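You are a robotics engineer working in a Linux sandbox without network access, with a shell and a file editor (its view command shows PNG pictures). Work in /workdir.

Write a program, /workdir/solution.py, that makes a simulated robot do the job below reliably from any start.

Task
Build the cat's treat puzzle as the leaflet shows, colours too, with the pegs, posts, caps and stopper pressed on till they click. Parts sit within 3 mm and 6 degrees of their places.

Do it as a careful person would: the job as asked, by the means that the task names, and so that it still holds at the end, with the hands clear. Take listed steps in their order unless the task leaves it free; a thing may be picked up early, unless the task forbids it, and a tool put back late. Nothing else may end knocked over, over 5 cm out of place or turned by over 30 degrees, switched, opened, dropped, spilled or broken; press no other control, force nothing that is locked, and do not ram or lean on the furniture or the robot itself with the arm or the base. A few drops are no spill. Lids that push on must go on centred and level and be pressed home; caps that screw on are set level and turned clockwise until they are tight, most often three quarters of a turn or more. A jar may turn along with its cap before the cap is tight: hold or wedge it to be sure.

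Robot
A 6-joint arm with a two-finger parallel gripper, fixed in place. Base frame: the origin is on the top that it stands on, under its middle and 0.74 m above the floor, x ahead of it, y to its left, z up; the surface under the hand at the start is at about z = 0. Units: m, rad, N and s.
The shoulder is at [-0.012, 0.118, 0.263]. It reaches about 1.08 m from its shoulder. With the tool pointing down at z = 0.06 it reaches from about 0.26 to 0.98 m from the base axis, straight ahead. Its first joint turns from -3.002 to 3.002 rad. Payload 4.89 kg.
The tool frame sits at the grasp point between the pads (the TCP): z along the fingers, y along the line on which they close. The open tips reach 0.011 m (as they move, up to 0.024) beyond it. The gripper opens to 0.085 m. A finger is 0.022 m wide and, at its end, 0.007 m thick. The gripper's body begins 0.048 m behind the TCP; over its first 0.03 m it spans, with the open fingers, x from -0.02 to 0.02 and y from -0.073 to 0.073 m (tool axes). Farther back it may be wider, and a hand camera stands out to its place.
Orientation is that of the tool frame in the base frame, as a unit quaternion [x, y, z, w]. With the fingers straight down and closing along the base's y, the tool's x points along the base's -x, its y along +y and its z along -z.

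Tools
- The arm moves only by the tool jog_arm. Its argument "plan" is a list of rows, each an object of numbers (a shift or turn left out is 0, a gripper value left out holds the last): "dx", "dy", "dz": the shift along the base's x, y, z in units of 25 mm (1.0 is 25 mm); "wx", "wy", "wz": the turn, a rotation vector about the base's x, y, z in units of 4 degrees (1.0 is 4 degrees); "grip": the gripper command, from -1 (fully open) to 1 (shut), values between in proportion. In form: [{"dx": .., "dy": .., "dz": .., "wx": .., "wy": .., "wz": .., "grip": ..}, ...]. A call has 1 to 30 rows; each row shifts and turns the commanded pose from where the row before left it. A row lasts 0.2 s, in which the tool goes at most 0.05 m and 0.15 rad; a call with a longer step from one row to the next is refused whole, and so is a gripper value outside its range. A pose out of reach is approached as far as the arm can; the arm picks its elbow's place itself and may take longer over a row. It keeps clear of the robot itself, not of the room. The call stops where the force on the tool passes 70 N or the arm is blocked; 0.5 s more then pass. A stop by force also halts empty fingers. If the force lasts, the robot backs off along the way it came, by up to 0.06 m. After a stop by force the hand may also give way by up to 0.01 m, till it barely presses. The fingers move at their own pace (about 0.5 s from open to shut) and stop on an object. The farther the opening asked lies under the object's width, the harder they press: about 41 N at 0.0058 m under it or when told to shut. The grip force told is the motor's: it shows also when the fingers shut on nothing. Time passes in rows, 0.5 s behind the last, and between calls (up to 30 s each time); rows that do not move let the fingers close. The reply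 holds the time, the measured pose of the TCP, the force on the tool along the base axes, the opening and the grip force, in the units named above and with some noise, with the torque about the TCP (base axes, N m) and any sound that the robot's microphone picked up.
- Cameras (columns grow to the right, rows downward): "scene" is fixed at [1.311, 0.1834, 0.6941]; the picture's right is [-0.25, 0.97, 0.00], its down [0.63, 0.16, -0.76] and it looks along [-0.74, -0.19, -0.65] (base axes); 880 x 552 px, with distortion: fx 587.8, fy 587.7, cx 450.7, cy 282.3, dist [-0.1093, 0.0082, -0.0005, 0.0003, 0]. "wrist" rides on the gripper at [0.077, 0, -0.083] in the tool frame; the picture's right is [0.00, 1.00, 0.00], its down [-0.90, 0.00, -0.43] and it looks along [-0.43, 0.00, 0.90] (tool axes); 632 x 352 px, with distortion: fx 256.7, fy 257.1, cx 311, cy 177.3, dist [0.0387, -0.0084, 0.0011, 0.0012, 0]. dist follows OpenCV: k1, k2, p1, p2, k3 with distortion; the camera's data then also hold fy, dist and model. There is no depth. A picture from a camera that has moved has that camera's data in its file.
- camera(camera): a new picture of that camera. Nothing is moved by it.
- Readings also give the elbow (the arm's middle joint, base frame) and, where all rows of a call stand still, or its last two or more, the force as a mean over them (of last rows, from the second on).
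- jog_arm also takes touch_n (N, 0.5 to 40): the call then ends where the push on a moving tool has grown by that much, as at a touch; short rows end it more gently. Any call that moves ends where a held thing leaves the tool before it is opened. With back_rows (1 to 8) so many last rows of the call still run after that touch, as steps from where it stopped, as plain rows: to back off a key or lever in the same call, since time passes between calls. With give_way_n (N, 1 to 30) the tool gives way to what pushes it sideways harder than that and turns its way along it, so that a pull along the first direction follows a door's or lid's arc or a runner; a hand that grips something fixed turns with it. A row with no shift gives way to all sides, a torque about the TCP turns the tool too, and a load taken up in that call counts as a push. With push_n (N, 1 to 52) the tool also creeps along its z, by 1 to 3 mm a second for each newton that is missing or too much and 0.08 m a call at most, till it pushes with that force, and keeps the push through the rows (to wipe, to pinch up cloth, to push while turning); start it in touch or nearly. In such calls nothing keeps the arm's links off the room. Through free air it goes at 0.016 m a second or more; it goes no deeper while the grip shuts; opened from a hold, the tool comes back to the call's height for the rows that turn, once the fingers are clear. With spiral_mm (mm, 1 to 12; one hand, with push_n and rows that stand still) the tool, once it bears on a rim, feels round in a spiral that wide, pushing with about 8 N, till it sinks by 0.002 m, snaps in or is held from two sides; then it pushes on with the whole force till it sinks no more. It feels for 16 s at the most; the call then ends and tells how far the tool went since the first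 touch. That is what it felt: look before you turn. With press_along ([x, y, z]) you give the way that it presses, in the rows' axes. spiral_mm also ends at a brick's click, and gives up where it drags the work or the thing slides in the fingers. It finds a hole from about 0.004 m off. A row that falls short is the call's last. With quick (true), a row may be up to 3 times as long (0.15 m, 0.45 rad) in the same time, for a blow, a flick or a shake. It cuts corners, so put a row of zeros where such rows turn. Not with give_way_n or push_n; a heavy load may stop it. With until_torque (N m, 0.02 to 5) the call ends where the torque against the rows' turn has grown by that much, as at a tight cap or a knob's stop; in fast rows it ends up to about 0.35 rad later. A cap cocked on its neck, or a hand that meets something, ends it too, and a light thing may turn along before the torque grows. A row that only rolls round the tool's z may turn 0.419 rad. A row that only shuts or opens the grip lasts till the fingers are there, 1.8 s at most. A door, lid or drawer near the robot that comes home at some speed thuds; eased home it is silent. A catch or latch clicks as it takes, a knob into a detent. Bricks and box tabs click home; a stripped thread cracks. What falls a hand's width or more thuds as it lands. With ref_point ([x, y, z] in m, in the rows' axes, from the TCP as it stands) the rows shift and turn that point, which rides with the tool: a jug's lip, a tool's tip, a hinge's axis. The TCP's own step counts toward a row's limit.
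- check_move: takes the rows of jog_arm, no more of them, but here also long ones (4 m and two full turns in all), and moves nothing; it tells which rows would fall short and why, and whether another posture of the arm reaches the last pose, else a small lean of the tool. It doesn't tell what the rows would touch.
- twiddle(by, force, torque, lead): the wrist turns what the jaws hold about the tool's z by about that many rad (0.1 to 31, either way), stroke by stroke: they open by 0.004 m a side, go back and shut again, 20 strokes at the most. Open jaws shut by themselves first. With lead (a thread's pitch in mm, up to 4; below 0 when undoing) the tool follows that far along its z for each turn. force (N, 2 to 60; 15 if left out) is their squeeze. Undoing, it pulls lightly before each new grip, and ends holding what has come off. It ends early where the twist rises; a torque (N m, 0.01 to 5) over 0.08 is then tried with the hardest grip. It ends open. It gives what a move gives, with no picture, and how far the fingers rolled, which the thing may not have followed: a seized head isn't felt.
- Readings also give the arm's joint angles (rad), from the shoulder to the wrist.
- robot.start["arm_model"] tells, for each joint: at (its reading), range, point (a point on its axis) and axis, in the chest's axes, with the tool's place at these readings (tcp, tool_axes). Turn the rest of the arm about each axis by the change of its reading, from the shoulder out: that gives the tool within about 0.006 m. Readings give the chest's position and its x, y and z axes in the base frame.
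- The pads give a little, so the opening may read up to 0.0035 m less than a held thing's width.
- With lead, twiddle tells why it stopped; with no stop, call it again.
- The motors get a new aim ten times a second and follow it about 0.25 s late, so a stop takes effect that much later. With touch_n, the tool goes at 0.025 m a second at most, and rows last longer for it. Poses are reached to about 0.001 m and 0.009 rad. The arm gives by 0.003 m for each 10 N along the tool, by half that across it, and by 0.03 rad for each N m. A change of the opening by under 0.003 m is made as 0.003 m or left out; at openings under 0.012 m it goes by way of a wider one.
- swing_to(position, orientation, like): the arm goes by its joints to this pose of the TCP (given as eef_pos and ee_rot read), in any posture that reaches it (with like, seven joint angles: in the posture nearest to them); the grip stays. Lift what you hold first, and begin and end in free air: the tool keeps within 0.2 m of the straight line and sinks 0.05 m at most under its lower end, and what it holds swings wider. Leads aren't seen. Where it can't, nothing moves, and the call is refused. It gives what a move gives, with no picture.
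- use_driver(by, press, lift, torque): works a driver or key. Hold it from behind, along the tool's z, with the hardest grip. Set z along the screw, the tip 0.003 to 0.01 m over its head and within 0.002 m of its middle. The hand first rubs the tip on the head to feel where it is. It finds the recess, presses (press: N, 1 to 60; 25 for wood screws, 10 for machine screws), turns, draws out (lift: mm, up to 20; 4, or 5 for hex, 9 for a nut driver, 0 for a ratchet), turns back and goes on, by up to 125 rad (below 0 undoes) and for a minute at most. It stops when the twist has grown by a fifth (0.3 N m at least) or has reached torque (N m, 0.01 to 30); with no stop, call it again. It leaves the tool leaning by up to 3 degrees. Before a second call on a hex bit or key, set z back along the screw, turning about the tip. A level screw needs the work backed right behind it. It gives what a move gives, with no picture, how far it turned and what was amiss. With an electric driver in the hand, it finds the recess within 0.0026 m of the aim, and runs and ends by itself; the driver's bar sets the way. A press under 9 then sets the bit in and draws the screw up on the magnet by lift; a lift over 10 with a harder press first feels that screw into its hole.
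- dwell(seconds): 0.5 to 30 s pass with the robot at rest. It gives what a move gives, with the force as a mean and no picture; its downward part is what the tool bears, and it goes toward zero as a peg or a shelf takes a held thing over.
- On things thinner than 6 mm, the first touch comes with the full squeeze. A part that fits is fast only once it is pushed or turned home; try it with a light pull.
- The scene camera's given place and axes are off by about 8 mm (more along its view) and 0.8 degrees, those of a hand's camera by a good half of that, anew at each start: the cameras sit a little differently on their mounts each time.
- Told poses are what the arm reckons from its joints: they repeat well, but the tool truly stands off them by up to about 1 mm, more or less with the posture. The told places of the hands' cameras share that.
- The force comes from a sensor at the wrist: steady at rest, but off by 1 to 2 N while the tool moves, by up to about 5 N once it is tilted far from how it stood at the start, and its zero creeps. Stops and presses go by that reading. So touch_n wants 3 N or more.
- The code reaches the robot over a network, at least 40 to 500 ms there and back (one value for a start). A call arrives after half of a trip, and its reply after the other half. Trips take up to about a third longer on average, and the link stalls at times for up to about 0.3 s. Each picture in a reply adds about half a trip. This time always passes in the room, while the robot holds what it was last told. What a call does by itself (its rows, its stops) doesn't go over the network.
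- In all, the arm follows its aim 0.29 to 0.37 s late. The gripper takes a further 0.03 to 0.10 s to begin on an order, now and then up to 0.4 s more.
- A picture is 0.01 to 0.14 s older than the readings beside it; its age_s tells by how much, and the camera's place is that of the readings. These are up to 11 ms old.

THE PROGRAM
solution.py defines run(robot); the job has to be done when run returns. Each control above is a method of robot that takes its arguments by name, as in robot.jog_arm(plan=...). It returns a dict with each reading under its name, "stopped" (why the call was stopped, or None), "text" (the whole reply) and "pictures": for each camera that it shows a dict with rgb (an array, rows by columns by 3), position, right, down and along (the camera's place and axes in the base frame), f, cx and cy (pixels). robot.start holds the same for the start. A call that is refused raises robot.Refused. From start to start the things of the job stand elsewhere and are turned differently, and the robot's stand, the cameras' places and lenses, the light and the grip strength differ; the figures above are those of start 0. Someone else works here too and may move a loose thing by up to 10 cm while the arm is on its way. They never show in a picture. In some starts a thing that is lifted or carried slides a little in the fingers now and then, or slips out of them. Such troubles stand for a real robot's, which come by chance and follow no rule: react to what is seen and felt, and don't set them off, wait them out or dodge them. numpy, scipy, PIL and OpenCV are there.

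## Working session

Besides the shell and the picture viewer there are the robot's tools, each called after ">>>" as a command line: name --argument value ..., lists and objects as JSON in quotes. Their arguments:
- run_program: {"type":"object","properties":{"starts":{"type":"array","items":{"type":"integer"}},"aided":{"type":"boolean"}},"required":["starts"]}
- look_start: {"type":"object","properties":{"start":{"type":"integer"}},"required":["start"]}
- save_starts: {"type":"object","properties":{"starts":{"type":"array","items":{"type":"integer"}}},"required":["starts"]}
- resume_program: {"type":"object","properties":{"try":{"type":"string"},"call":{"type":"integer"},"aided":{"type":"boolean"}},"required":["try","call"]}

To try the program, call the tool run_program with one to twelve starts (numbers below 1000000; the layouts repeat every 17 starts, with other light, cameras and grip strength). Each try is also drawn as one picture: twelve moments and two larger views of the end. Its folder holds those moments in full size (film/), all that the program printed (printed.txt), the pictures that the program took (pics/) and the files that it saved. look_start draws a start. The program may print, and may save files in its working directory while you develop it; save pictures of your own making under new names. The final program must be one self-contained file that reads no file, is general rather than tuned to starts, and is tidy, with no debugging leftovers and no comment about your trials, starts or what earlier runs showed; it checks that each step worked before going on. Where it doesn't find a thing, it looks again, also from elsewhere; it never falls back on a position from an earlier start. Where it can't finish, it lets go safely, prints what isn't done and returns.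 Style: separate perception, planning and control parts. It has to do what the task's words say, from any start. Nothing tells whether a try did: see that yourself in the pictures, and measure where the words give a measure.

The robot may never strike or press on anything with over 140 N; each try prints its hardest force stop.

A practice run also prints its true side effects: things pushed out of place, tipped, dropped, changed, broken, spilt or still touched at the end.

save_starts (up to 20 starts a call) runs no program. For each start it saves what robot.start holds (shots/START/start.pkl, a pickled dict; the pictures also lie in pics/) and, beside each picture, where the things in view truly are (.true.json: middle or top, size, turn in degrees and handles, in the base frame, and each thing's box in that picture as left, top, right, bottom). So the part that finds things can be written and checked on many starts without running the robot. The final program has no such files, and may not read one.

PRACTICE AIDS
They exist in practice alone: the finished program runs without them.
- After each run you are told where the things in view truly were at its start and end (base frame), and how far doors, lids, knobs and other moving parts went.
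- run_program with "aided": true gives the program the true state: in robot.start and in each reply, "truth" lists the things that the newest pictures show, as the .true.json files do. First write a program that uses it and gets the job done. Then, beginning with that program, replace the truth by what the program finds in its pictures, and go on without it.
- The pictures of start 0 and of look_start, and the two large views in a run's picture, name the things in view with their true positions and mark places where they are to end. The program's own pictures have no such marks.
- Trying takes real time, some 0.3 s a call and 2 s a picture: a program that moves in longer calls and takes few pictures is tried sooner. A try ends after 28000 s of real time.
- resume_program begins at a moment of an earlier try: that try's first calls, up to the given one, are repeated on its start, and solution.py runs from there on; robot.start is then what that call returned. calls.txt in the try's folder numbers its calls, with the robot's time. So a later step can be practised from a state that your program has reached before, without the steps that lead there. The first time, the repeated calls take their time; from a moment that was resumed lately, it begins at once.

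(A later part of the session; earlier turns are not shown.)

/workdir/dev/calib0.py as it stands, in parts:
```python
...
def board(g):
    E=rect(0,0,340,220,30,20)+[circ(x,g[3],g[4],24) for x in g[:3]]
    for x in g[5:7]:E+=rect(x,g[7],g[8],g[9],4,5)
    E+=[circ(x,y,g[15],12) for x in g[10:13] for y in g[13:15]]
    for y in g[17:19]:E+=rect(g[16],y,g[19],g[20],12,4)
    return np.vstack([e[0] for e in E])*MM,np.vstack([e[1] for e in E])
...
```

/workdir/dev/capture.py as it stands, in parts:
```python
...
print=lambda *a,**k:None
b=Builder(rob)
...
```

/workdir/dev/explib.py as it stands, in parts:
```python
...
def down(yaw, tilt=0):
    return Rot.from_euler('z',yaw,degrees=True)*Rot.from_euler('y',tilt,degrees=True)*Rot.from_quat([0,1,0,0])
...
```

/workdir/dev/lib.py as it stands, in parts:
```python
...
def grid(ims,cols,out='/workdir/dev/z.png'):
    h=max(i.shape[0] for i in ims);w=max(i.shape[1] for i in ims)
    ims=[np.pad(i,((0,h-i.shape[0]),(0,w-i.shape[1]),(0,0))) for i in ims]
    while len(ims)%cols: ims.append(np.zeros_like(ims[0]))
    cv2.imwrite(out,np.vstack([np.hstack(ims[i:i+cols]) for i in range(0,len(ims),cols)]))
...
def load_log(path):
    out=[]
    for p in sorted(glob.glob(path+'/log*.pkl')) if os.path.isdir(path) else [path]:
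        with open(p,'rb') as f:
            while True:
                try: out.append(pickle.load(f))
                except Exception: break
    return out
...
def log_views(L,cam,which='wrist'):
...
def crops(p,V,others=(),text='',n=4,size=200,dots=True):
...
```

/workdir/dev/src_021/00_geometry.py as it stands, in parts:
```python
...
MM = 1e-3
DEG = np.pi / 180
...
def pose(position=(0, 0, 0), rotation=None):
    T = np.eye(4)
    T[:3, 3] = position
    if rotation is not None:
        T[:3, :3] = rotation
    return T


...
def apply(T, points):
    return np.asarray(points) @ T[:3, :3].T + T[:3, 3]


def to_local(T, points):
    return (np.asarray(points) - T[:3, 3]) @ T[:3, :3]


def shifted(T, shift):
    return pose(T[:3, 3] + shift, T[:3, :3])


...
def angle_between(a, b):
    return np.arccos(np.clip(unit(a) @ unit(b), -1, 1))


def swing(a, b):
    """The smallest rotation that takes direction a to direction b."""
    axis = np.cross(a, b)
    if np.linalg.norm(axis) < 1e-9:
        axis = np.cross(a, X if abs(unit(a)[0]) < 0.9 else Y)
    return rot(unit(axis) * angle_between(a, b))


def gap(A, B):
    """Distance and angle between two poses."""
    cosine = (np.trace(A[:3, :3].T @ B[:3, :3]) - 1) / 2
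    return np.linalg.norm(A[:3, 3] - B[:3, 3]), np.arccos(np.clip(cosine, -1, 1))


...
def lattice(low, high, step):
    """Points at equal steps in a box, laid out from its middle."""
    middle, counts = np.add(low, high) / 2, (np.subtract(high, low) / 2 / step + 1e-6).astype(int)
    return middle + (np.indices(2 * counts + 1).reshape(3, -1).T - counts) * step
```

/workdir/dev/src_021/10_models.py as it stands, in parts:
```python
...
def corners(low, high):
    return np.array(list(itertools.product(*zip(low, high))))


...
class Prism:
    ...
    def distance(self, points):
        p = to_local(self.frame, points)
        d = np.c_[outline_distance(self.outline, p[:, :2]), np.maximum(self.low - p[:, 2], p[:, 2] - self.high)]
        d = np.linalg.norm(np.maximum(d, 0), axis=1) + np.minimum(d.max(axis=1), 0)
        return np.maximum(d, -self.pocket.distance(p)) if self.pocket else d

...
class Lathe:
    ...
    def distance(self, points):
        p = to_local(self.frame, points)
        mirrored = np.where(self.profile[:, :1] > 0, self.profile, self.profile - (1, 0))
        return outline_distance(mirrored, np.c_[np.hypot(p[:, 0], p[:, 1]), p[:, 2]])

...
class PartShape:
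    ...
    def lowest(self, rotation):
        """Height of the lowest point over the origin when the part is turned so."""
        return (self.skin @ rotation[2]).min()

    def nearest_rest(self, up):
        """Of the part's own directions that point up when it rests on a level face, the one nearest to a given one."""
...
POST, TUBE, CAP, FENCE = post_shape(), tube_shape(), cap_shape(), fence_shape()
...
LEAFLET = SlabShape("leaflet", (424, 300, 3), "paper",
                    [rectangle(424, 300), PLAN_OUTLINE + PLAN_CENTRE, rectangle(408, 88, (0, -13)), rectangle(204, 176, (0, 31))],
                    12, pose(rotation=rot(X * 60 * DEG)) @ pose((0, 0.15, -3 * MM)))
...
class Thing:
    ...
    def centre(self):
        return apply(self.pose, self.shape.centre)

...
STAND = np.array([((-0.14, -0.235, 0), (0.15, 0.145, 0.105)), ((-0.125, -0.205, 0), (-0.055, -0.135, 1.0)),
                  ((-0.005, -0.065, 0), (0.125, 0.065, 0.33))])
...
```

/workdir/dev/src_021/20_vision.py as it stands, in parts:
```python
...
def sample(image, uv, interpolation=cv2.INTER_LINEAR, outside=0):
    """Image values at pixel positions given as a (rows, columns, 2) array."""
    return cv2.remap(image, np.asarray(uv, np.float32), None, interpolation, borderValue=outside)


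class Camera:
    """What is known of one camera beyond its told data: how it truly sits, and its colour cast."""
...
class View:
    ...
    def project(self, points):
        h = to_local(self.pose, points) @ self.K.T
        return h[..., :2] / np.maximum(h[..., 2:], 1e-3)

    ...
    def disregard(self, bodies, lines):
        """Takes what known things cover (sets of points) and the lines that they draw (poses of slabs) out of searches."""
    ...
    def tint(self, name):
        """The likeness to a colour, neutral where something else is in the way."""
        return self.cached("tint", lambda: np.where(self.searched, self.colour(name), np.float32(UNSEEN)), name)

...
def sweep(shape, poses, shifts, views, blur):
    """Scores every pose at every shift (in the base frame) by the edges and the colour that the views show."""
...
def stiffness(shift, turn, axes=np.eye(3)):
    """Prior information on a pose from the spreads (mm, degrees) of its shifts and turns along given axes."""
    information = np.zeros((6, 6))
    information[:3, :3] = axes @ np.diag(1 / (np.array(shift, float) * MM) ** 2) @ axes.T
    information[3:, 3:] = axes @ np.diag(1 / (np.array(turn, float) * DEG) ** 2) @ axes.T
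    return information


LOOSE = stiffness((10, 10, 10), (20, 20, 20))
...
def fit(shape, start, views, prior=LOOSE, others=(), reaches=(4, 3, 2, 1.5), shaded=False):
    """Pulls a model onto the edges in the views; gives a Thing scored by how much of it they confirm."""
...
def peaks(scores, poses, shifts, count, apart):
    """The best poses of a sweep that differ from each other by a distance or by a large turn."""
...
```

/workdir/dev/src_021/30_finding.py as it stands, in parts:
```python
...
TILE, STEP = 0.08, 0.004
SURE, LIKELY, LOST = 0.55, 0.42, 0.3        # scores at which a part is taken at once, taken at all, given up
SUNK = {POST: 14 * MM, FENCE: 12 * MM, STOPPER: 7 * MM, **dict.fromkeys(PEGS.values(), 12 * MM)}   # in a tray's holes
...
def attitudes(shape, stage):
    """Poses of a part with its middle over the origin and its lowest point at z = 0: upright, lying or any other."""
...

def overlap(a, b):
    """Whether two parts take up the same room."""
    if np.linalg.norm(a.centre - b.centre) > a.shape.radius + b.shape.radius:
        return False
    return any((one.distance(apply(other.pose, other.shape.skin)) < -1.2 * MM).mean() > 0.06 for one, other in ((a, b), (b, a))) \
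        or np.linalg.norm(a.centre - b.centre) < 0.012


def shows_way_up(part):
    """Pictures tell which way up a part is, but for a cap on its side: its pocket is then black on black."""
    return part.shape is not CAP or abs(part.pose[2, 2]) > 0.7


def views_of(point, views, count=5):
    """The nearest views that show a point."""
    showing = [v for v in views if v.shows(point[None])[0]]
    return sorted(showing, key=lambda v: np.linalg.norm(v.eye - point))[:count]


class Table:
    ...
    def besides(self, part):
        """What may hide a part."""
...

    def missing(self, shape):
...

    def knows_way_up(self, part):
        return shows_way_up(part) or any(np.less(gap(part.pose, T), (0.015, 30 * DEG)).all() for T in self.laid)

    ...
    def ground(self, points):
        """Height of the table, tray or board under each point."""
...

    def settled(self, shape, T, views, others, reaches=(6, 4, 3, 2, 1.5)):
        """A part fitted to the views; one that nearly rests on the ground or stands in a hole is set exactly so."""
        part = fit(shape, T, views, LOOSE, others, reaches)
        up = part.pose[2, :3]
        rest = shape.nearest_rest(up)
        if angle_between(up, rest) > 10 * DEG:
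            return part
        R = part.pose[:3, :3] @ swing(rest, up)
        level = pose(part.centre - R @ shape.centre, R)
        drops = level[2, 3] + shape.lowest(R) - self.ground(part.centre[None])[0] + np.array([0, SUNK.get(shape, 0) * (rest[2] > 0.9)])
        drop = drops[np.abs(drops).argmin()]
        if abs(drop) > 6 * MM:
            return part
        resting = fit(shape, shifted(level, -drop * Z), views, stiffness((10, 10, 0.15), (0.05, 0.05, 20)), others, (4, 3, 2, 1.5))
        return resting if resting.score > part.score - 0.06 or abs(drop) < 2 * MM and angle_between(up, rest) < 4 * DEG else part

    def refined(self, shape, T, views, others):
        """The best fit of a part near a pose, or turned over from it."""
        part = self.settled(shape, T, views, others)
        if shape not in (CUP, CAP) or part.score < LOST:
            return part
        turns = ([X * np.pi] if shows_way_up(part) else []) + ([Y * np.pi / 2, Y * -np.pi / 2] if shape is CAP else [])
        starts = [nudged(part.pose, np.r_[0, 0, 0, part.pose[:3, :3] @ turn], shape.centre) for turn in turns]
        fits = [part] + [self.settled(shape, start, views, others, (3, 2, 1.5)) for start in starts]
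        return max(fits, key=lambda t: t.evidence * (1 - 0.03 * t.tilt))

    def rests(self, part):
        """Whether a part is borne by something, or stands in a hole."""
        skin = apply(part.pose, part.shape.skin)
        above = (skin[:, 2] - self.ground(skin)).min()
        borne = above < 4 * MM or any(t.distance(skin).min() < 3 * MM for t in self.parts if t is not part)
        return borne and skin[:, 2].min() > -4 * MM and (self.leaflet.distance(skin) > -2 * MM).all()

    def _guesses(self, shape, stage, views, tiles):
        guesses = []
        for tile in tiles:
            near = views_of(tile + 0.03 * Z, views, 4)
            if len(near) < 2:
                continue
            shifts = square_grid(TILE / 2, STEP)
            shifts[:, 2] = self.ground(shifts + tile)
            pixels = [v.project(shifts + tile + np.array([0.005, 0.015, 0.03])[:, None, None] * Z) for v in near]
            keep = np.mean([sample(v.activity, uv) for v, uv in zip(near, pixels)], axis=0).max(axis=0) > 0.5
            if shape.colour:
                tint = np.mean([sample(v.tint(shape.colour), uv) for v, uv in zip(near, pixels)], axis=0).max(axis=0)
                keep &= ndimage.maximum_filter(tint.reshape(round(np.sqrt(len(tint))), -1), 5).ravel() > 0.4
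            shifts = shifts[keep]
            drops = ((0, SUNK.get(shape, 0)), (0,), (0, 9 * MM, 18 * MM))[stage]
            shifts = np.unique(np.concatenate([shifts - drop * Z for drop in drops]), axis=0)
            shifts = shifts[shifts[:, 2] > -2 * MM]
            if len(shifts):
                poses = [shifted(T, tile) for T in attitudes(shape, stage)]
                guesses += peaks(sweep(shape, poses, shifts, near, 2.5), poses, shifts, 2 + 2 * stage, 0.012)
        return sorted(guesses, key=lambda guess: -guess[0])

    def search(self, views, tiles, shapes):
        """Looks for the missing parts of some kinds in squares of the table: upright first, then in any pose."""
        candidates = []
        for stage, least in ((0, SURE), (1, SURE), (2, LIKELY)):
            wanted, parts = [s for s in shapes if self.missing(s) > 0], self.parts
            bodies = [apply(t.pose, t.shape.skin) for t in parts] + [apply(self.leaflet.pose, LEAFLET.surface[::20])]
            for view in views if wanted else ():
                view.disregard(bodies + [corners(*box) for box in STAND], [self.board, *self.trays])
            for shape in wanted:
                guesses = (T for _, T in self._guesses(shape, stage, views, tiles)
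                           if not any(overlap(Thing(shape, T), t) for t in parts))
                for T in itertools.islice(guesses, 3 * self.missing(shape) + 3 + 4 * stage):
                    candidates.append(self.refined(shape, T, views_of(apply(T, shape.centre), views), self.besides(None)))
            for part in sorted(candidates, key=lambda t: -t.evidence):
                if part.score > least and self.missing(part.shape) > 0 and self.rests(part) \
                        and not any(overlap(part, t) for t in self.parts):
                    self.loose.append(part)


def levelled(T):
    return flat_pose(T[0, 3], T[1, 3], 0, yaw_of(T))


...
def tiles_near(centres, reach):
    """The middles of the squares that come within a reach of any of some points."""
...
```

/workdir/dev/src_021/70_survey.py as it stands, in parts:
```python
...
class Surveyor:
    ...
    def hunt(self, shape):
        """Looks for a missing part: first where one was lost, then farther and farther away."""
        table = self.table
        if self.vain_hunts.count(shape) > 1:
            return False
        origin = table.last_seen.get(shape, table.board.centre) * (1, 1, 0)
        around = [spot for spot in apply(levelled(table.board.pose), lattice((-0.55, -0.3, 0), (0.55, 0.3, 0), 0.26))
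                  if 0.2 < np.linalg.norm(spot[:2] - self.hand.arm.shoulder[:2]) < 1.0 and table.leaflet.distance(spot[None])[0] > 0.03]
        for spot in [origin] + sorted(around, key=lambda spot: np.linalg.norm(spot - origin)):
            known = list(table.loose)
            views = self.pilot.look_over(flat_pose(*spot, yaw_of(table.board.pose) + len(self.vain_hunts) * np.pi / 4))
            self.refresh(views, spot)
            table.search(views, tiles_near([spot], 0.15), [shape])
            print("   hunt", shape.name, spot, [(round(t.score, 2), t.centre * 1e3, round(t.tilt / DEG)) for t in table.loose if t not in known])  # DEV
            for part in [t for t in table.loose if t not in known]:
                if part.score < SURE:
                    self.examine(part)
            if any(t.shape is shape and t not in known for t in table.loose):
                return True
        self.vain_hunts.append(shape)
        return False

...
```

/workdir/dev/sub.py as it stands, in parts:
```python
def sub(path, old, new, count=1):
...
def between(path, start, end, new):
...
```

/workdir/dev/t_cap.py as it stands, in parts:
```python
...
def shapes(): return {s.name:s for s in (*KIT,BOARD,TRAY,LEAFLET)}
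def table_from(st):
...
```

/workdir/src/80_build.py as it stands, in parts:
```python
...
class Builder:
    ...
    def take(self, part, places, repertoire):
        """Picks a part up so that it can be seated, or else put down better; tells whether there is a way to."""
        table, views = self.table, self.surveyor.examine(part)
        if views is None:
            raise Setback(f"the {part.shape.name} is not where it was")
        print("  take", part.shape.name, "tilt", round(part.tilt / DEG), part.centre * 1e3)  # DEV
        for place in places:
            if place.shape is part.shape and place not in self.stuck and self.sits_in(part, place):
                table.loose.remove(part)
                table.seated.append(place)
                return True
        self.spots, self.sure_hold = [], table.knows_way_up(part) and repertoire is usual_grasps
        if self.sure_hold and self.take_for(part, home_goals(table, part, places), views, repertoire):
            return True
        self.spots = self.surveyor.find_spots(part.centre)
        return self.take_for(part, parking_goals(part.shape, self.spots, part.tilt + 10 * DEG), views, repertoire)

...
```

```bash
cd /workdir && export OMP_NUM_THREADS=1 && python dev/zoom.py runs/021_start19 362,-379,45,60 368-387 905-924; sed -n '/^\[94[0-9]\]/,$p' runs/021_start37/trace.txt | cut -c1-130 | head -20
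```

```text
13
[940]       push 13 6.7 [-0.08  1.32  6.44] False
[941]       push 24 5.4 [ 0.25  1.84 15.87] False
[942]       push 29 4.4 [ 0.67  2.51 22.68] False
[948]       verify short peg 1 0.53 34 [-0.18  0.13  0.02] 0.1
[953]       track board 0.55 83 [ 0.27  0.57 -0.  ] 0.21
[954]    press (-46, -76, 10) touch 5.4
[955]       push 25 3.8 [-1.93  0.43 20.38] False
[956]       push 38 -0.2 [-3.45  2.88 29.  ] True
[968]       track board 0.88 686 [-0.47 -0.4   0.11] -0.37
[968]       verify yellow cover 4 0.72 358 [-0.12  0.05  1.26] 7.4
[968]       verify blue cover 4 0.79 351 [-0.27  0.66  0.22] 1.5
[968]       verify red cover 4 0.82 312 [-0.26 -0.68  0.21] 1.9
[968]       verify fence 4 0.91 422 [ 0.66 -0.68 -0.94] 0.7
[968]       verify fence 4 0.84 499 [ 0.3  -0.47 -0.74] 0.9
[969] the puzzle is built
[971]    leaflet 0 0.57 [ 444.04 -307.86    0.25] 1.9637738330458594
```

View /workdir/dev/z.png

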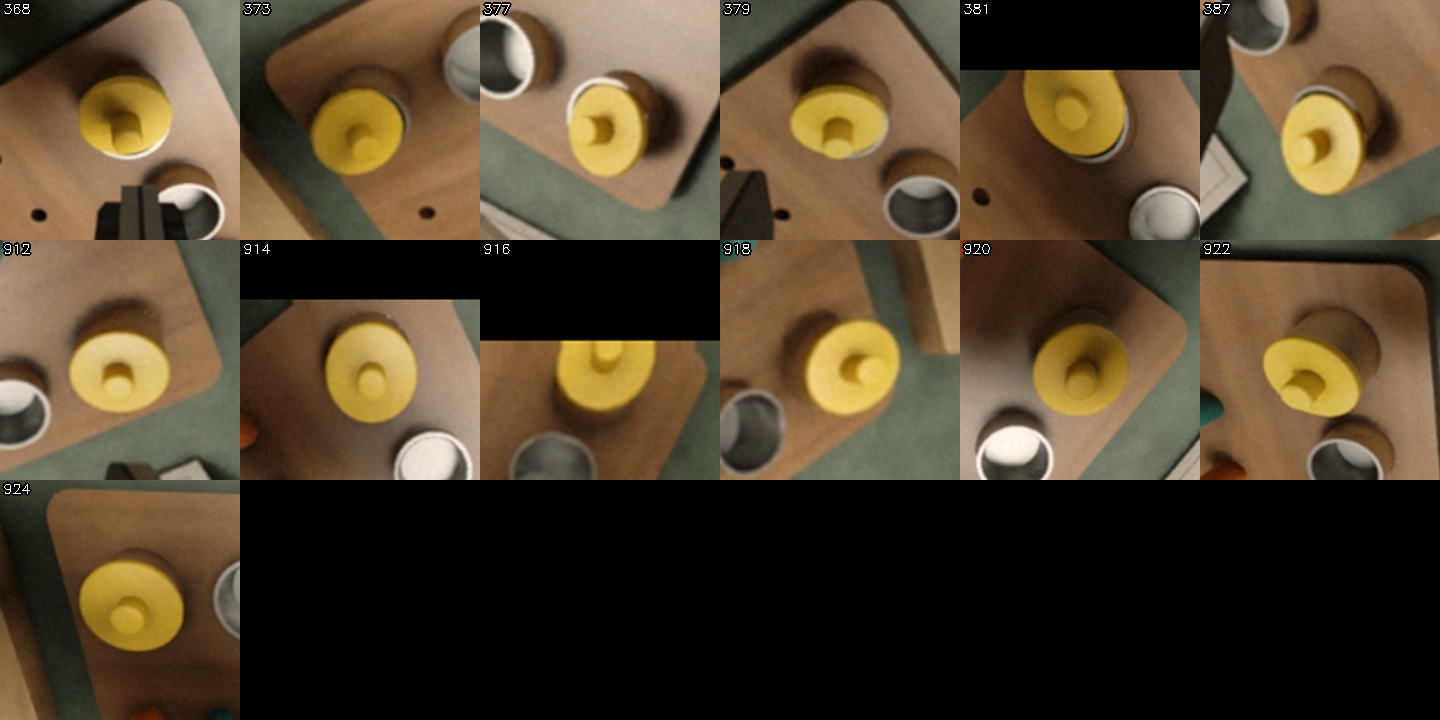

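```bash
cd /workdir && sed -n '19,256p;304,350p' src/20_vision.py
```

```text
class Camera:
    """What is known of one camera beyond its told data: how it truly sits, and its colour cast."""

    def __init__(self):
        self.mount = np.eye(4)
        self.gains = np.ones(3, np.float32)
        self.calibrated = False


class View:
    """An undistorted picture with the pose of its camera, and for the wrist camera that of the hand."""

    def __init__(self, picture, camera, tool=None, opening=None):
        self.camera, self.tool, self.opening = camera, tool, opening
        self.K = np.array([[picture["f"], 0, picture["cx"]], [0, picture.get("fy", picture["f"]), picture["cy"]], [0, 0, 1]])
        rgb = np.ascontiguousarray(picture["rgb"][..., :3])
        self.height, self.width = rgb.shape[:2]
        lens = np.asarray(picture.get("dist", np.zeros(5)), float)
        u, v = cv2.initUndistortRectifyMap(self.K, lens, None, self.K, (self.width, self.height), cv2.CV_32FC1)
        self.rgb = cv2.remap(rgb, u, v, cv2.INTER_CUBIC, borderMode=cv2.BORDER_REPLICATE)
        self.framed = ((u > 2) & (v > 2) & (u < self.width - 3) & (v < self.height - 3)).astype(np.uint8)
        axes = np.c_[picture["right"], picture["down"], picture["along"]]
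        self.told = pose(picture["position"], Rotation.from_matrix(axes).as_matrix())
        self.explained = np.zeros((2, self.height, self.width), np.uint8)
        self.cache = {}

    def cached(self, key, make, variant=None):
        """What make gives; of several variants only the latest is kept, to save memory."""
        if key not in self.cache or self.cache[key][0] != variant:
            self.cache[key] = variant, make()
        return self.cache[key][1]

    @property
    def pose(self):
        return self.told @ self.camera.mount

    @property
    def eye(self):
        return self.pose[:3, 3]

    def project(self, points):
        h = to_local(self.pose, points) @ self.K.T
        return h[..., :2] / np.maximum(h[..., 2:], 1e-3)

    def shows(self, points):
        """Whether points fall in the picture and beside the hand."""
        return sample(self.open_area, self.project(points)[None], cv2.INTER_NEAREST)[0] > 0

    @property
    def open_area(self):
        def make():
            mask = self.framed.copy()
            if self.tool is not None:
                margin = (0.7 if self.camera.calibrated else 9) * MM
                for low, high in hand_boxes(self.opening)[:13]:
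                    points = np.maximum(corners(low - margin, high + margin), (-1, -1, -0.08))
                    hull = cv2.convexHull(np.clip(self.project(apply(self.tool, points)), -4e3, 4e3).astype(np.int32))
                    cv2.fillConvexPoly(mask, hull, 0)
            return mask
        return self.cached("open", make)

    def unhidden(self, points, others):
        """Whether points are seen past the hand and past other things."""
        seen = sample(self.framed, self.project(points)[None], cv2.INTER_NEAREST)[0] > 0
        if self.tool is not None and self.camera.calibrated:
            boxes = hand_boxes(self.opening)[:13, :, None]
            margin = np.array([1.0, -0.3, 1.0]) * MM
            seen &= ~box_hides(to_local(self.tool, points), to_local(self.tool, self.eye),
                               boxes[:, 0] - margin, boxes[:, 1] + margin).any(axis=0)
        else:
            seen &= self.shows(points)
        eye = self.eye
        for other in others:
            ray, towards = unit(points[seen] - eye), other.centre - eye
            if (np.linalg.norm(np.cross(ray, towards), axis=1) < other.shape.radius).any():
                seen[seen] = ~other.hides(points[seen], eye)
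        return seen

    @property
    def lab(self):
        """The picture in a colour space in which changes of hue count more than shading."""
        def make():
            smooth = cv2.GaussianBlur(self.rgb.astype(np.float32) / 255, (0, 0), 0.6)
            return cv2.cvtColor(smooth, cv2.COLOR_RGB2Lab) * np.float32([1, 1.3, 1.3])
        return self.cached("lab", make)

    @property
    def hsv(self):
        """Hue, saturation and brightness relative to the whole picture, without the camera's cast."""
        def make():
            smooth = cv2.GaussianBlur(self.rgb.astype(np.float32) / 255, (0, 0), 0.8) * self.camera.gains
            hsv = cv2.cvtColor(smooth, cv2.COLOR_RGB2HSV)
            hsv[..., 2] /= np.median(hsv[..., 2][self.open_area > 0]) + 0.02
            return hsv.astype(np.float16)
        return self.cached("hsv", make).astype(np.float32)

    def colour(self, name):
        """How much each pixel looks like a named colour, from 0 to 1."""
        return self.cached("colour", lambda: colour_likeness(name, self.hsv).astype(np.float32), name)

    def hue(self, name):
        """How near each pixel's hue is to a named colour's, however pale or dark it is printed."""
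        return ramp(np.abs((self.hsv[..., 0] - np.mean(COLOURS[name][0]) + 180) % 360 - 180), 50, 10)

    def disregard(self, bodies, lines):
        """Takes what known things cover (sets of points) and the lines that they draw (poses of slabs) out of searches."""
        self.explained = np.zeros((2, self.height, self.width), np.uint8)
        for points in bodies:
            points = points[to_local(self.pose, points)[:, 2] > 0.02]
            if len(points) > 2:
                cv2.fillConvexPoly(self.explained[0], cv2.convexHull(np.clip(self.project(points), -4e3, 4e3).astype(np.int32)), 1)
        self.explained[0] = cv2.dilate(self.explained[0], np.ones((5, 5), np.uint8))
        for slab in lines:
            points, tangents, _ = slab.shape.visible_edges(to_local(slab.pose, self.eye))
            ends = apply(slab.pose, points[:, None] + tangents[:, None] * [[-4 * MM], [4 * MM]])
            ends = ends[to_local(self.pose, ends)[..., 2].min(axis=1) > 0.02]
            cv2.polylines(self.explained[1], list(np.round(self.project(ends)).astype(np.int32)), False, 1, 3)
        for key in ("tint", "maps", "activity"):
            self.cache.pop(key, None)

    @property
    def searched(self):
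        return (self.open_area > 0) & (self.explained[0] == 0)

    def tint(self, name):
        """The likeness to a colour, neutral where something else is in the way."""
        return self.cached("tint", lambda: np.where(self.searched, self.colour(name), np.float32(UNSEEN)), name)

    def _edges(self):
        """The direction of the colour gradient, and the pixels on faint and on strong edges that are not explained."""
        def make():
            lab = cv2.GaussianBlur(self.lab, (0, 0), 0.7)
            gx, gy = (cv2.Sobel(lab, cv2.CV_32F, a, 1 - a) / 8 for a in (1, 0))
            xx, yy, xy = (gx * gx).sum(axis=2), (gy * gy).sum(axis=2), (gx * gy).sum(axis=2)
            angle = 0.5 * np.arctan2(2 * xy, xx - yy)
            strength = np.sqrt(xx + yy) / (lab[..., 0] + 20) * 1e4
            dx, dy = ((strength * f(angle)).astype(np.int16) for f in (np.cos, np.sin))
            return angle.astype(np.float16), [cv2.Canny(dx, dy, t * 0.6, t, L2gradient=True) > 0 for t in (170, 450)]
        angle, levels = self.cached("edges", make)
        return angle.astype(np.float32), [level & self.searched & (self.explained[1] == 0) for level in levels]

    def edge_maps(self, blur):
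        """For each edge direction, how near each pixel is to such an edge; the maps are stacked downward."""
        def make():
            (angle, levels), maps = self._edges(), []
            falling = (np.exp(-(np.arange(256) / 8 / blur) ** 2 / 2) * 127).astype(np.uint8)
            for k in range(EDGE_BINS):
                alike = np.cos(2 * (angle - k * np.pi / EDGE_BINS)) > np.cos(2 * 15 * DEG)
                near = [cv2.distanceTransform((~(level & alike)).astype(np.uint8), cv2.DIST_L2, 3) for level in levels]
                evidence = sum(cv2.LUT(cv2.convertScaleAbs(d, alpha=8), falling) for d in near)
                maps.append(np.where(self.searched, evidence, np.uint8(UNSEEN * 255)))
            return np.vstack(maps)
        return self.cached("maps", make, blur)

    @property
    def activity(self):
        """Whether edges of differing directions that nothing explains are near each pixel."""
        def make():
            angle, levels = self._edges()
            total, a, b = (cv2.blur((levels[0] * f).astype(np.float32), (41, 41)) for f in (1, np.cos(2 * angle), np.sin(2 * angle)))
            return np.where(self.searched, ramp((total - np.hypot(a, b)) * 41 ** 2, 5, 25), UNSEEN).astype(np.float32)
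        return self.cached("activity", make)


# name: (hue range in degrees, saturation range, range of brightness relative to the picture)
COLOURS = {
    "red": ((348, 372), (0.3, 1), (0.4, 9)),
    "orange": ((17, 32), (0.66, 1), (0.7, 9)),
    "yellow": ((45, 60), (0.33, 1), (0.7, 9)),
    "green": ((85, 126), (0.26, 1), (0.3, 9)),
    "teal": ((168, 196), (0.36, 1), (0.25, 9)),
    "blue": ((208, 232), (0.28, 1), (0.3, 9)),
    "purple": ((255, 320), (0.18, 1), (0.3, 9)),
    "wood": ((10, 48), (0.12, 0.85), (0.3, 9)),
    "paper": (None, (0, 0.25), (0.9, 9)),
    "white": (None, (0, 0.22), (0.8, 9)),
    "black": (None, (0, 0.2), (0, 1.1)),
}


def colour_likeness(name, hsv):
    hues, saturations, values = COLOURS[name]
    likeness = np.ones(hsv.shape[:-1], np.float32)
    if hues:
        likeness *= ramp(np.abs((hsv[..., 0] - np.mean(hues) + 180) % 360 - 180) - np.ptp(hues) / 2, 4, 0)
    if name == "black":                 # unlike the green table in shade
        likeness *= ramp(hsv[..., 1] * ramp(np.abs(hsv[..., 0] - 140), 55, 35), 0.09, 0.05)
    for channel, (low, high), soft in ((1, saturations, 0.08), (2, values, 0.15)):
        likeness *= ramp(hsv[..., channel], low - soft, low) * ramp(hsv[..., channel], high + soft, high)
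    return likeness


def projected(view, T, points, tangents):
    """Edge points of a model: in the base frame, in the picture, and their normals there."""
    points = apply(T, points)
    uv = view.project(points)
    along = unit(view.project(points + tangents @ T[:3, :3].T * 1e-4) - uv)
    return points, uv, np.c_[along[:, 1], -along[:, 0]]


@functools.lru_cache(maxsize=None)
def sketch(shape, direction):
    """Up to 64 of a model's edge points as they show from a direction (a tuple of whole numbers)."""
    points, tangents, weight = shape.visible_edges(shape.centre + max(0.25, 3 * shape.radius) * unit(direction))
    keep = np.unique(np.linspace(0, len(points) - 1, min(64, len(points))).astype(int))
    return points[keep], tangents[keep], (weight[keep] / weight[keep].sum()).astype(np.float32)


def sweep(shape, poses, shifts, views, blur):
    """Scores every pose at every shift (in the base frame) by the edges and the colour that the views show."""
    total = np.zeros((len(poses), len(shifts)), np.float32)
    for view in views:
        maps, eye, onto = view.edge_maps(blur), view.eye, view.K @ view.pose[:3, :3].T
        moves = (shifts @ onto.T).astype(np.float32).T.copy()

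        def pixels(points):
            h = ((points - eye) @ onto.T).astype(np.float32)
            nearness = 1 / np.maximum(h[:, 2:] + moves[2], np.float32(1e-3))
            return (h[:, :1] + moves[0]) * nearness, (h[:, 1:2] + moves[1]) * nearness

        for row, T in zip(total, poses):
            points, tangents, weight = sketch(shape, tuple(np.round(7 * unit(to_local(T, eye) - shape.centre)).astype(int)))
            if len(points) < 5:
                row += UNSEEN
                continue
            points, _, normal = projected(view, T, points, tangents)
            bins = np.round(np.arctan2(normal[:, 1], normal[:, 0]) / np.pi * EDGE_BINS) % EDGE_BINS
            u, v = pixels(points)
            v = np.clip(v, 0, view.height - 1) + (bins[:, None] * view.height).astype(np.float32)
            score = weight @ cv2.remap(maps, u, v, cv2.INTER_NEAREST, borderValue=UNSEEN * 255) / 255
            if shape.colour:
                tint = cv2.remap(view.tint(shape.colour), *pixels(apply(T, shape.core)), cv2.INTER_NEAREST, borderValue=UNSEEN)
                score = 0.6 * score + 0.4 * tint.mean(axis=0)
            row += score
    return total / len(views)


@dataclass
def stiffness(shift, turn, axes=np.eye(3)):
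    """Prior information on a pose from the spreads (mm, degrees) of its shifts and turns along given axes."""
    information = np.zeros((6, 6))
    information[:3, :3] = axes @ np.diag(1 / (np.array(shift, float) * MM) ** 2) @ axes.T
    information[3:, 3:] = axes @ np.diag(1 / (np.array(turn, float) * DEG) ** 2) @ axes.T
    return information


LOOSE = stiffness((10, 10, 10), (20, 20, 20))
LEVEL = stiffness((20, 20, 0.3), (0.1, 0.1, 20))


def fit(shape, start, views, prior=LOOSE, others=(), reaches=(4, 3, 2, 1.5), shaded=False):
    """Pulls a model onto the edges in the views; gives a Thing scored by how much of it they confirm."""
    T = start
    for reach in reaches:
        found = [m for m in (match_edges(view, shape, T, reach, others) for view in views) if m]
        for _ in range(3):
            offset = np.r_[apply(T, shape.centre) - apply(start, shape.centre), rotvec(T[:3, :3] @ start[:3, :3].T)]
            normal_matrix, pull = prior.copy(), prior @ offset
            for m in found:
                residual, gradient, world = m.residuals(T)
                J = np.c_[gradient, np.cross(world - apply(T, shape.centre), gradient)]
                weight = m.weight * m.strength / (1 + (residual / (0.3 * reach)) ** 2)
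                normal_matrix += J.T @ (J * weight[:, None])
                pull += J.T @ (weight * residual)
            T = nudged(T, -np.linalg.solve(normal_matrix, pull), shape.centre)
    return judged(shape, T, views, others, shaded)


def judged(shape, T, views, others=(), shaded=False):
    """A Thing scored by the share of its edges, and unless the hand shades it of its colour, that the views bear out."""
    edge_sum, edge_weight, tints, colour = 0.0, 12.0, [], None if shaded else shape.colour
    for view in views:
        m = match_edges(view, shape, T, 2, others)
        if m:
            edge_sum += (m.weight * m.strength * np.exp(-m.residuals(T)[0] ** 2 / (2 * 0.8 ** 2))).sum()
            edge_weight += m.weight.sum()
        if m and colour:
            core = apply(T, shape.core)
            seen = view.unhidden(core, [o for o in others if isinstance(o.shape, PartShape)]) & view.shows(core)
            tints += list(sample(view.colour(colour), view.project(core)[None])[0][seen])
    tint = ramp(np.sum(tints) / (len(tints) + 2), 0, 0.6) if colour else 1.0
    score = edge_sum / edge_weight * (0.3 + 0.7 * tint) / shape.clarity
    return Thing(shape, T, float(score), float((score - 0.3) * edge_weight), float(edge_weight))
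```

```bash
cd /workdir && export OMP_NUM_THREADS=1 && (for r in "26 345" "19 382"; do set -- $r; python dev/capture.py runs/021_start$1 dev/src_021 $2 & done; wait) && cat > /tmp/e4.py <<'EOF'
exec(open('/workdir/dev/sub.py').read())
between('30_finding.py','''    def settled(self''','''    def refined(''','''    def settled(self, shape, T, views, others, reaches=(6, 4, 3, 2, 1.5)):
        """A part fitted to the views; if they allow that it rests on the ground or stands in a hole, it is set exactly so."""
        part = fit(shape, T, views, LOOSE, others, reaches)
        up = part.pose[2, :3]
        rest = shape.nearest_rest(up)
        R = part.pose[:3, :3] @ swing(rest, up)
        level = pose(part.centre - R @ shape.centre, R)
        sunk = np.array([0, SUNK.get(shape, 0) * (rest[2] > 0.9)])
        drop = min(level[2, 3] + shape.lowest(R) - self.ground(part.centre[None])[0] + sunk, key=abs)
        if abs(drop) > 6 * MM or angle_between(up, rest) > (45 if shape is CAP else 15) * DEG:
            return part
        resting = fit(shape, shifted(level, -drop * Z), views, stiffness((10, 10, 0.15), (0.05, 0.05, 20)), others, (4, 3, 2, 1.5))
        return resting if resting.score > part.score - 0.06 or abs(drop) < 2 * MM and angle_between(up, rest) < 4 * DEG else part

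''')
between('30_finding.py','''    def rests(self''','''    def _guesses(''','''    def rests(self, part):
        """Whether a part is borne by something or stands in a hole, and is not just a shadow under the leaflet."""
        skin, (along, behind, _) = apply(part.pose, part.shape.skin), to_local(self.leaflet.pose, part.centre)
        above = (skin[:, 2] - self.ground(skin)).min()
        borne = above < 4 * MM or any(t.distance(skin).min() < 4 * MM for t in self.parts if t is not part)
        under_leaflet = abs(along) < LEAFLET.high[0] and 0.6 * part.centre[2] < behind < 0.22
        return borne and skin[:, 2].min() > -4 * MM and not under_leaflet and (self.leaflet.distance(skin) > -4 * MM).all()

''')
between('30_finding.py','''    def search(self''','''def levelled(''','''    def _perches(self, shape, views, tiles):
        """Guesses for a part that lies on other parts or leans on them or on the leaflet."""
        turns = [T[:3, :3] for stage in range(3) for T in attitudes(shape, stage)]
        poses, guesses = [pose(-R @ shape.centre, R) for R in turns], []
        for tile in tiles:
            shifts = lattice(tile - (TILE / 2, TILE / 2, 0), tile + (TILE / 2, TILE / 2, 0.125), max(STEP, shape.radius / 8))
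            room = np.min([t.distance(shifts) for t in self.parts + [self.leaflet]], axis=0)
            shifts = shifts[(room > 2 * MM) & (room < 0.7 * shape.radius) & (shifts[:, 2] > self.ground(shifts) + 8 * MM)]
            near = views_of(tile + 0.06 * Z, views, 4)
            if shape.colour and len(near) > 1 and len(shifts):
                shifts = shifts[np.mean([sample(v.tint(shape.colour), v.project(shifts)[None], outside=1)[0] for v in near], axis=0) > 0.5]
            if len(near) > 1 and len(shifts):
                guesses += peaks(sweep(shape, poses, shifts, near, 2.5), poses, shifts, 8, 0.006)
        return sorted(guesses, key=lambda guess: -guess[0])

    def search(self, views, tiles, shapes, aloft=False):
        """Looks for the missing parts of some kinds in squares of the table: upright first, then in any pose, and at last
        perhaps on top of other things."""
        candidates = []
        for stage, least in enumerate((SURE, SURE, LIKELY, LIKELY)[:3 + aloft]):
            wanted, parts = [s for s in shapes if self.missing(s) > 0], self.parts
            bodies = [apply(t.pose, t.shape.skin) for t in parts] + [apply(self.leaflet.pose, LEAFLET.surface[::20])]
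            for view in views if wanted else ():
                view.disregard(bodies * (stage < 3) + [corners(*box) for box in STAND], [self.board, *self.trays])
            for shape in wanted:
                guesses = self._guesses(shape, stage, views, tiles) if stage < 3 else self._perches(shape, views, tiles)
                free = (T for _, T in guesses if not any(overlap(Thing(shape, T), t, 0.06 if stage < 3 else 0.25) for t in parts))
                for T in itertools.islice(free, 3 * self.missing(shape) + 3 + 4 * stage):
                    candidates.append(self.refined(shape, T, views_of(apply(T, shape.centre), views), self.besides(None)))
            for part in sorted(candidates, key=lambda t: -t.evidence):
                if part.score > least and self.missing(part.shape) > 0 and self.rests(part) \\
                        and not any(overlap(part, t) for t in self.parts):
                    self.loose.append(part)


''')
between('30_finding.py','def overlap(a, b):','def shows_way_up','''def overlap(a, b, share=0.06):
    """Whether two parts take up the same room, with more than a share of their skins."""
    apart = np.linalg.norm(a.centre - b.centre)
    return apart < 0.012 or apart < a.shape.radius + b.shape.radius and any(
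        (one.distance(apply(other.pose, other.shape.skin)) < -1.2 * MM).mean() > share for one, other in ((a, b), (b, a)))


''')
sub('30_finding.py','''    def knows_way_up(self, part):
        return shows_way_up(part) or any(''','''    def knows_attitude(self, part):
        """That of a cap is sure only if it lies flat, or as it was put down."""
        return part.shape is not CAP or abs(part.pose[2, 2]) > 0.998 or any(''')
sub('30_finding.py','''or any(np.less(gap(part.pose, T), (0.015, 30 * DEG)).all() for T in self.laid)''','''\\
            or any(np.less(gap(part.pose, T), (0.015, 12 * DEG)).all() for T in self.laid)''')
sub('80_build.py','table.knows_way_up(part)','table.knows_attitude(part)')
sub('70_survey.py','''            table.search(views, tiles_near([spot], 0.15), [shape])
''','''            table.search(views, tiles_near([spot], 0.15), [shape], aloft=True)
''')
EOF
python /tmp/e4.py; cat > /tmp/a6.py <<'EOF'
exec(open('/workdir/dev/t_cap.py').read().split("def cases")[0])
for run_,name,lo,hi,spot in (('021_start26','cap',339,347,(.56,-.33,0)),('021_start19','yellow cover',369,379,(.37,-.38,0))):
    S=pickle.load(open('runs/%s/states.pkl'%run_,'rb'));st=S[-1];tb=table_from(st);L=load_log('runs/'+run_)[:hi+1]
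    cam=Camera();cam.mount,cam.gains,cam.calibrated=st['mount'],st['gains'],True
    V=[v for v in log_views(L,cam) if lo<=v.call<=hi];shape=shapes()[name]
    n=len(tb.loose);t0=time.time();tb.search(V,tiles_near([np.array(spot)],.15),[shape],True)
    print(run_,len(V),tb.missing(shape),'%.0fs'%(time.time()-t0),[(round(t.score,2),to_local(tb.board.pose,t.centre)*1e3,round(t.tilt/DEG)) for t in tb.loose[n:]])
    ims=globals().get('ims',[])+sum([crops(t,V,tb.besides(t)) for t in tb.loose[n:]],[])
    if name=='cap':
        a=[s for s in S if s['tag']=='before' and s['call']<291][-1];tb2=table_from(a);V=[v for v in log_views(L,cam) if a['call']<v.call<=291]
        p=tb2.refined(CAP,a['part'][1],V,tb2.slabs);print('parked',p.score,p.tilt/DEG,p.centre*1e3);ims+=crops(p,V)
grid(ims,4)
EOF
python /tmp/a6.py
```

```text
end 345 camera
runs/021_start26 8 caps, count 345
end 382 jog_arm
runs/021_start19 10 caps, count 382
021_start26 4 0 11s [(0.42, array([-44.88, 172.59,   9.45]), 90)]
parked 0.8014498244488433 0.0002776064408700815 [ 861.49 -431.46   24.81]
021_start19 4 0 5s [(0.74, array([-130.91,   63.18,   54.18]), 19)]
```

View /workdir/dev/z.png

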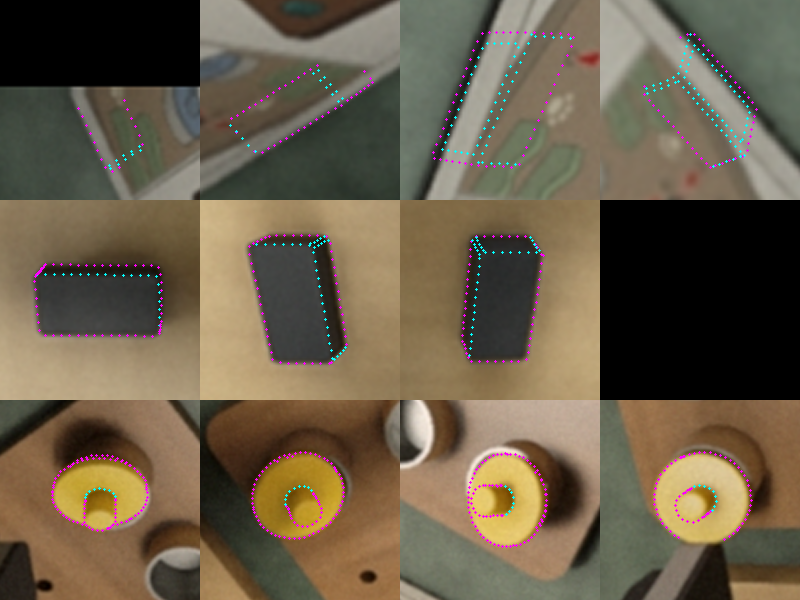

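```bash
cd /workdir && wc -l src/*.py && cat /tmp/a6.py
```

```text
   103 src/00_geometry.py
   473 src/10_models.py
   407 src/20_vision.py
   266 src/30_finding.py
   265 src/40_motion.py
   386 src/50_grasps.py
   233 src/60_control.py
   261 src/70_survey.py
   430 src/80_build.py
  2824 total
exec(open('/workdir/dev/t_cap.py').read().split("def cases")[0])
for run_,name,lo,hi,spot in (('021_start26','cap',339,347,(.56,-.33,0)),('021_start19','yellow cover',369,379,(.37,-.38,0))):
    S=pickle.load(open('runs/%s/states.pkl'%run_,'rb'));st=S[-1];tb=table_from(st);L=load_log('runs/'+run_)[:hi+1]
    cam=Camera();cam.mount,cam.gains,cam.calibrated=st['mount'],st['gains'],True
    V=[v for v in log_views(L,cam) if lo<=v.call<=hi];shape=shapes()[name]
    n=len(tb.loose);t0=time.time();tb.search(V,tiles_near([np.array(spot)],.15),[shape],True)
    print(run_,len(V),tb.missing(shape),'%.0fs'%(time.time()-t0),[(round(t.score,2),to_local(tb.board.pose,t.centre)*1e3,round(t.tilt/DEG)) for t in tb.loose[n:]])
    ims=globals().get('ims',[])+sum([crops(t,V,tb.besides(t)) for t in tb.loose[n:]],[])
    if name=='cap':
        a=[s for s in S if s['tag']=='before' and s['call']<291][-1];tb2=table_from(a);V=[v for v in log_views(L,cam) if a['call']<v.call<=291]
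        p=tb2.refined(CAP,a['part'][1],V,tb2.slabs);print('parked',p.score,p.tilt/DEG,p.centre*1e3);ims+=crops(p,V)
grid(ims,4)
```

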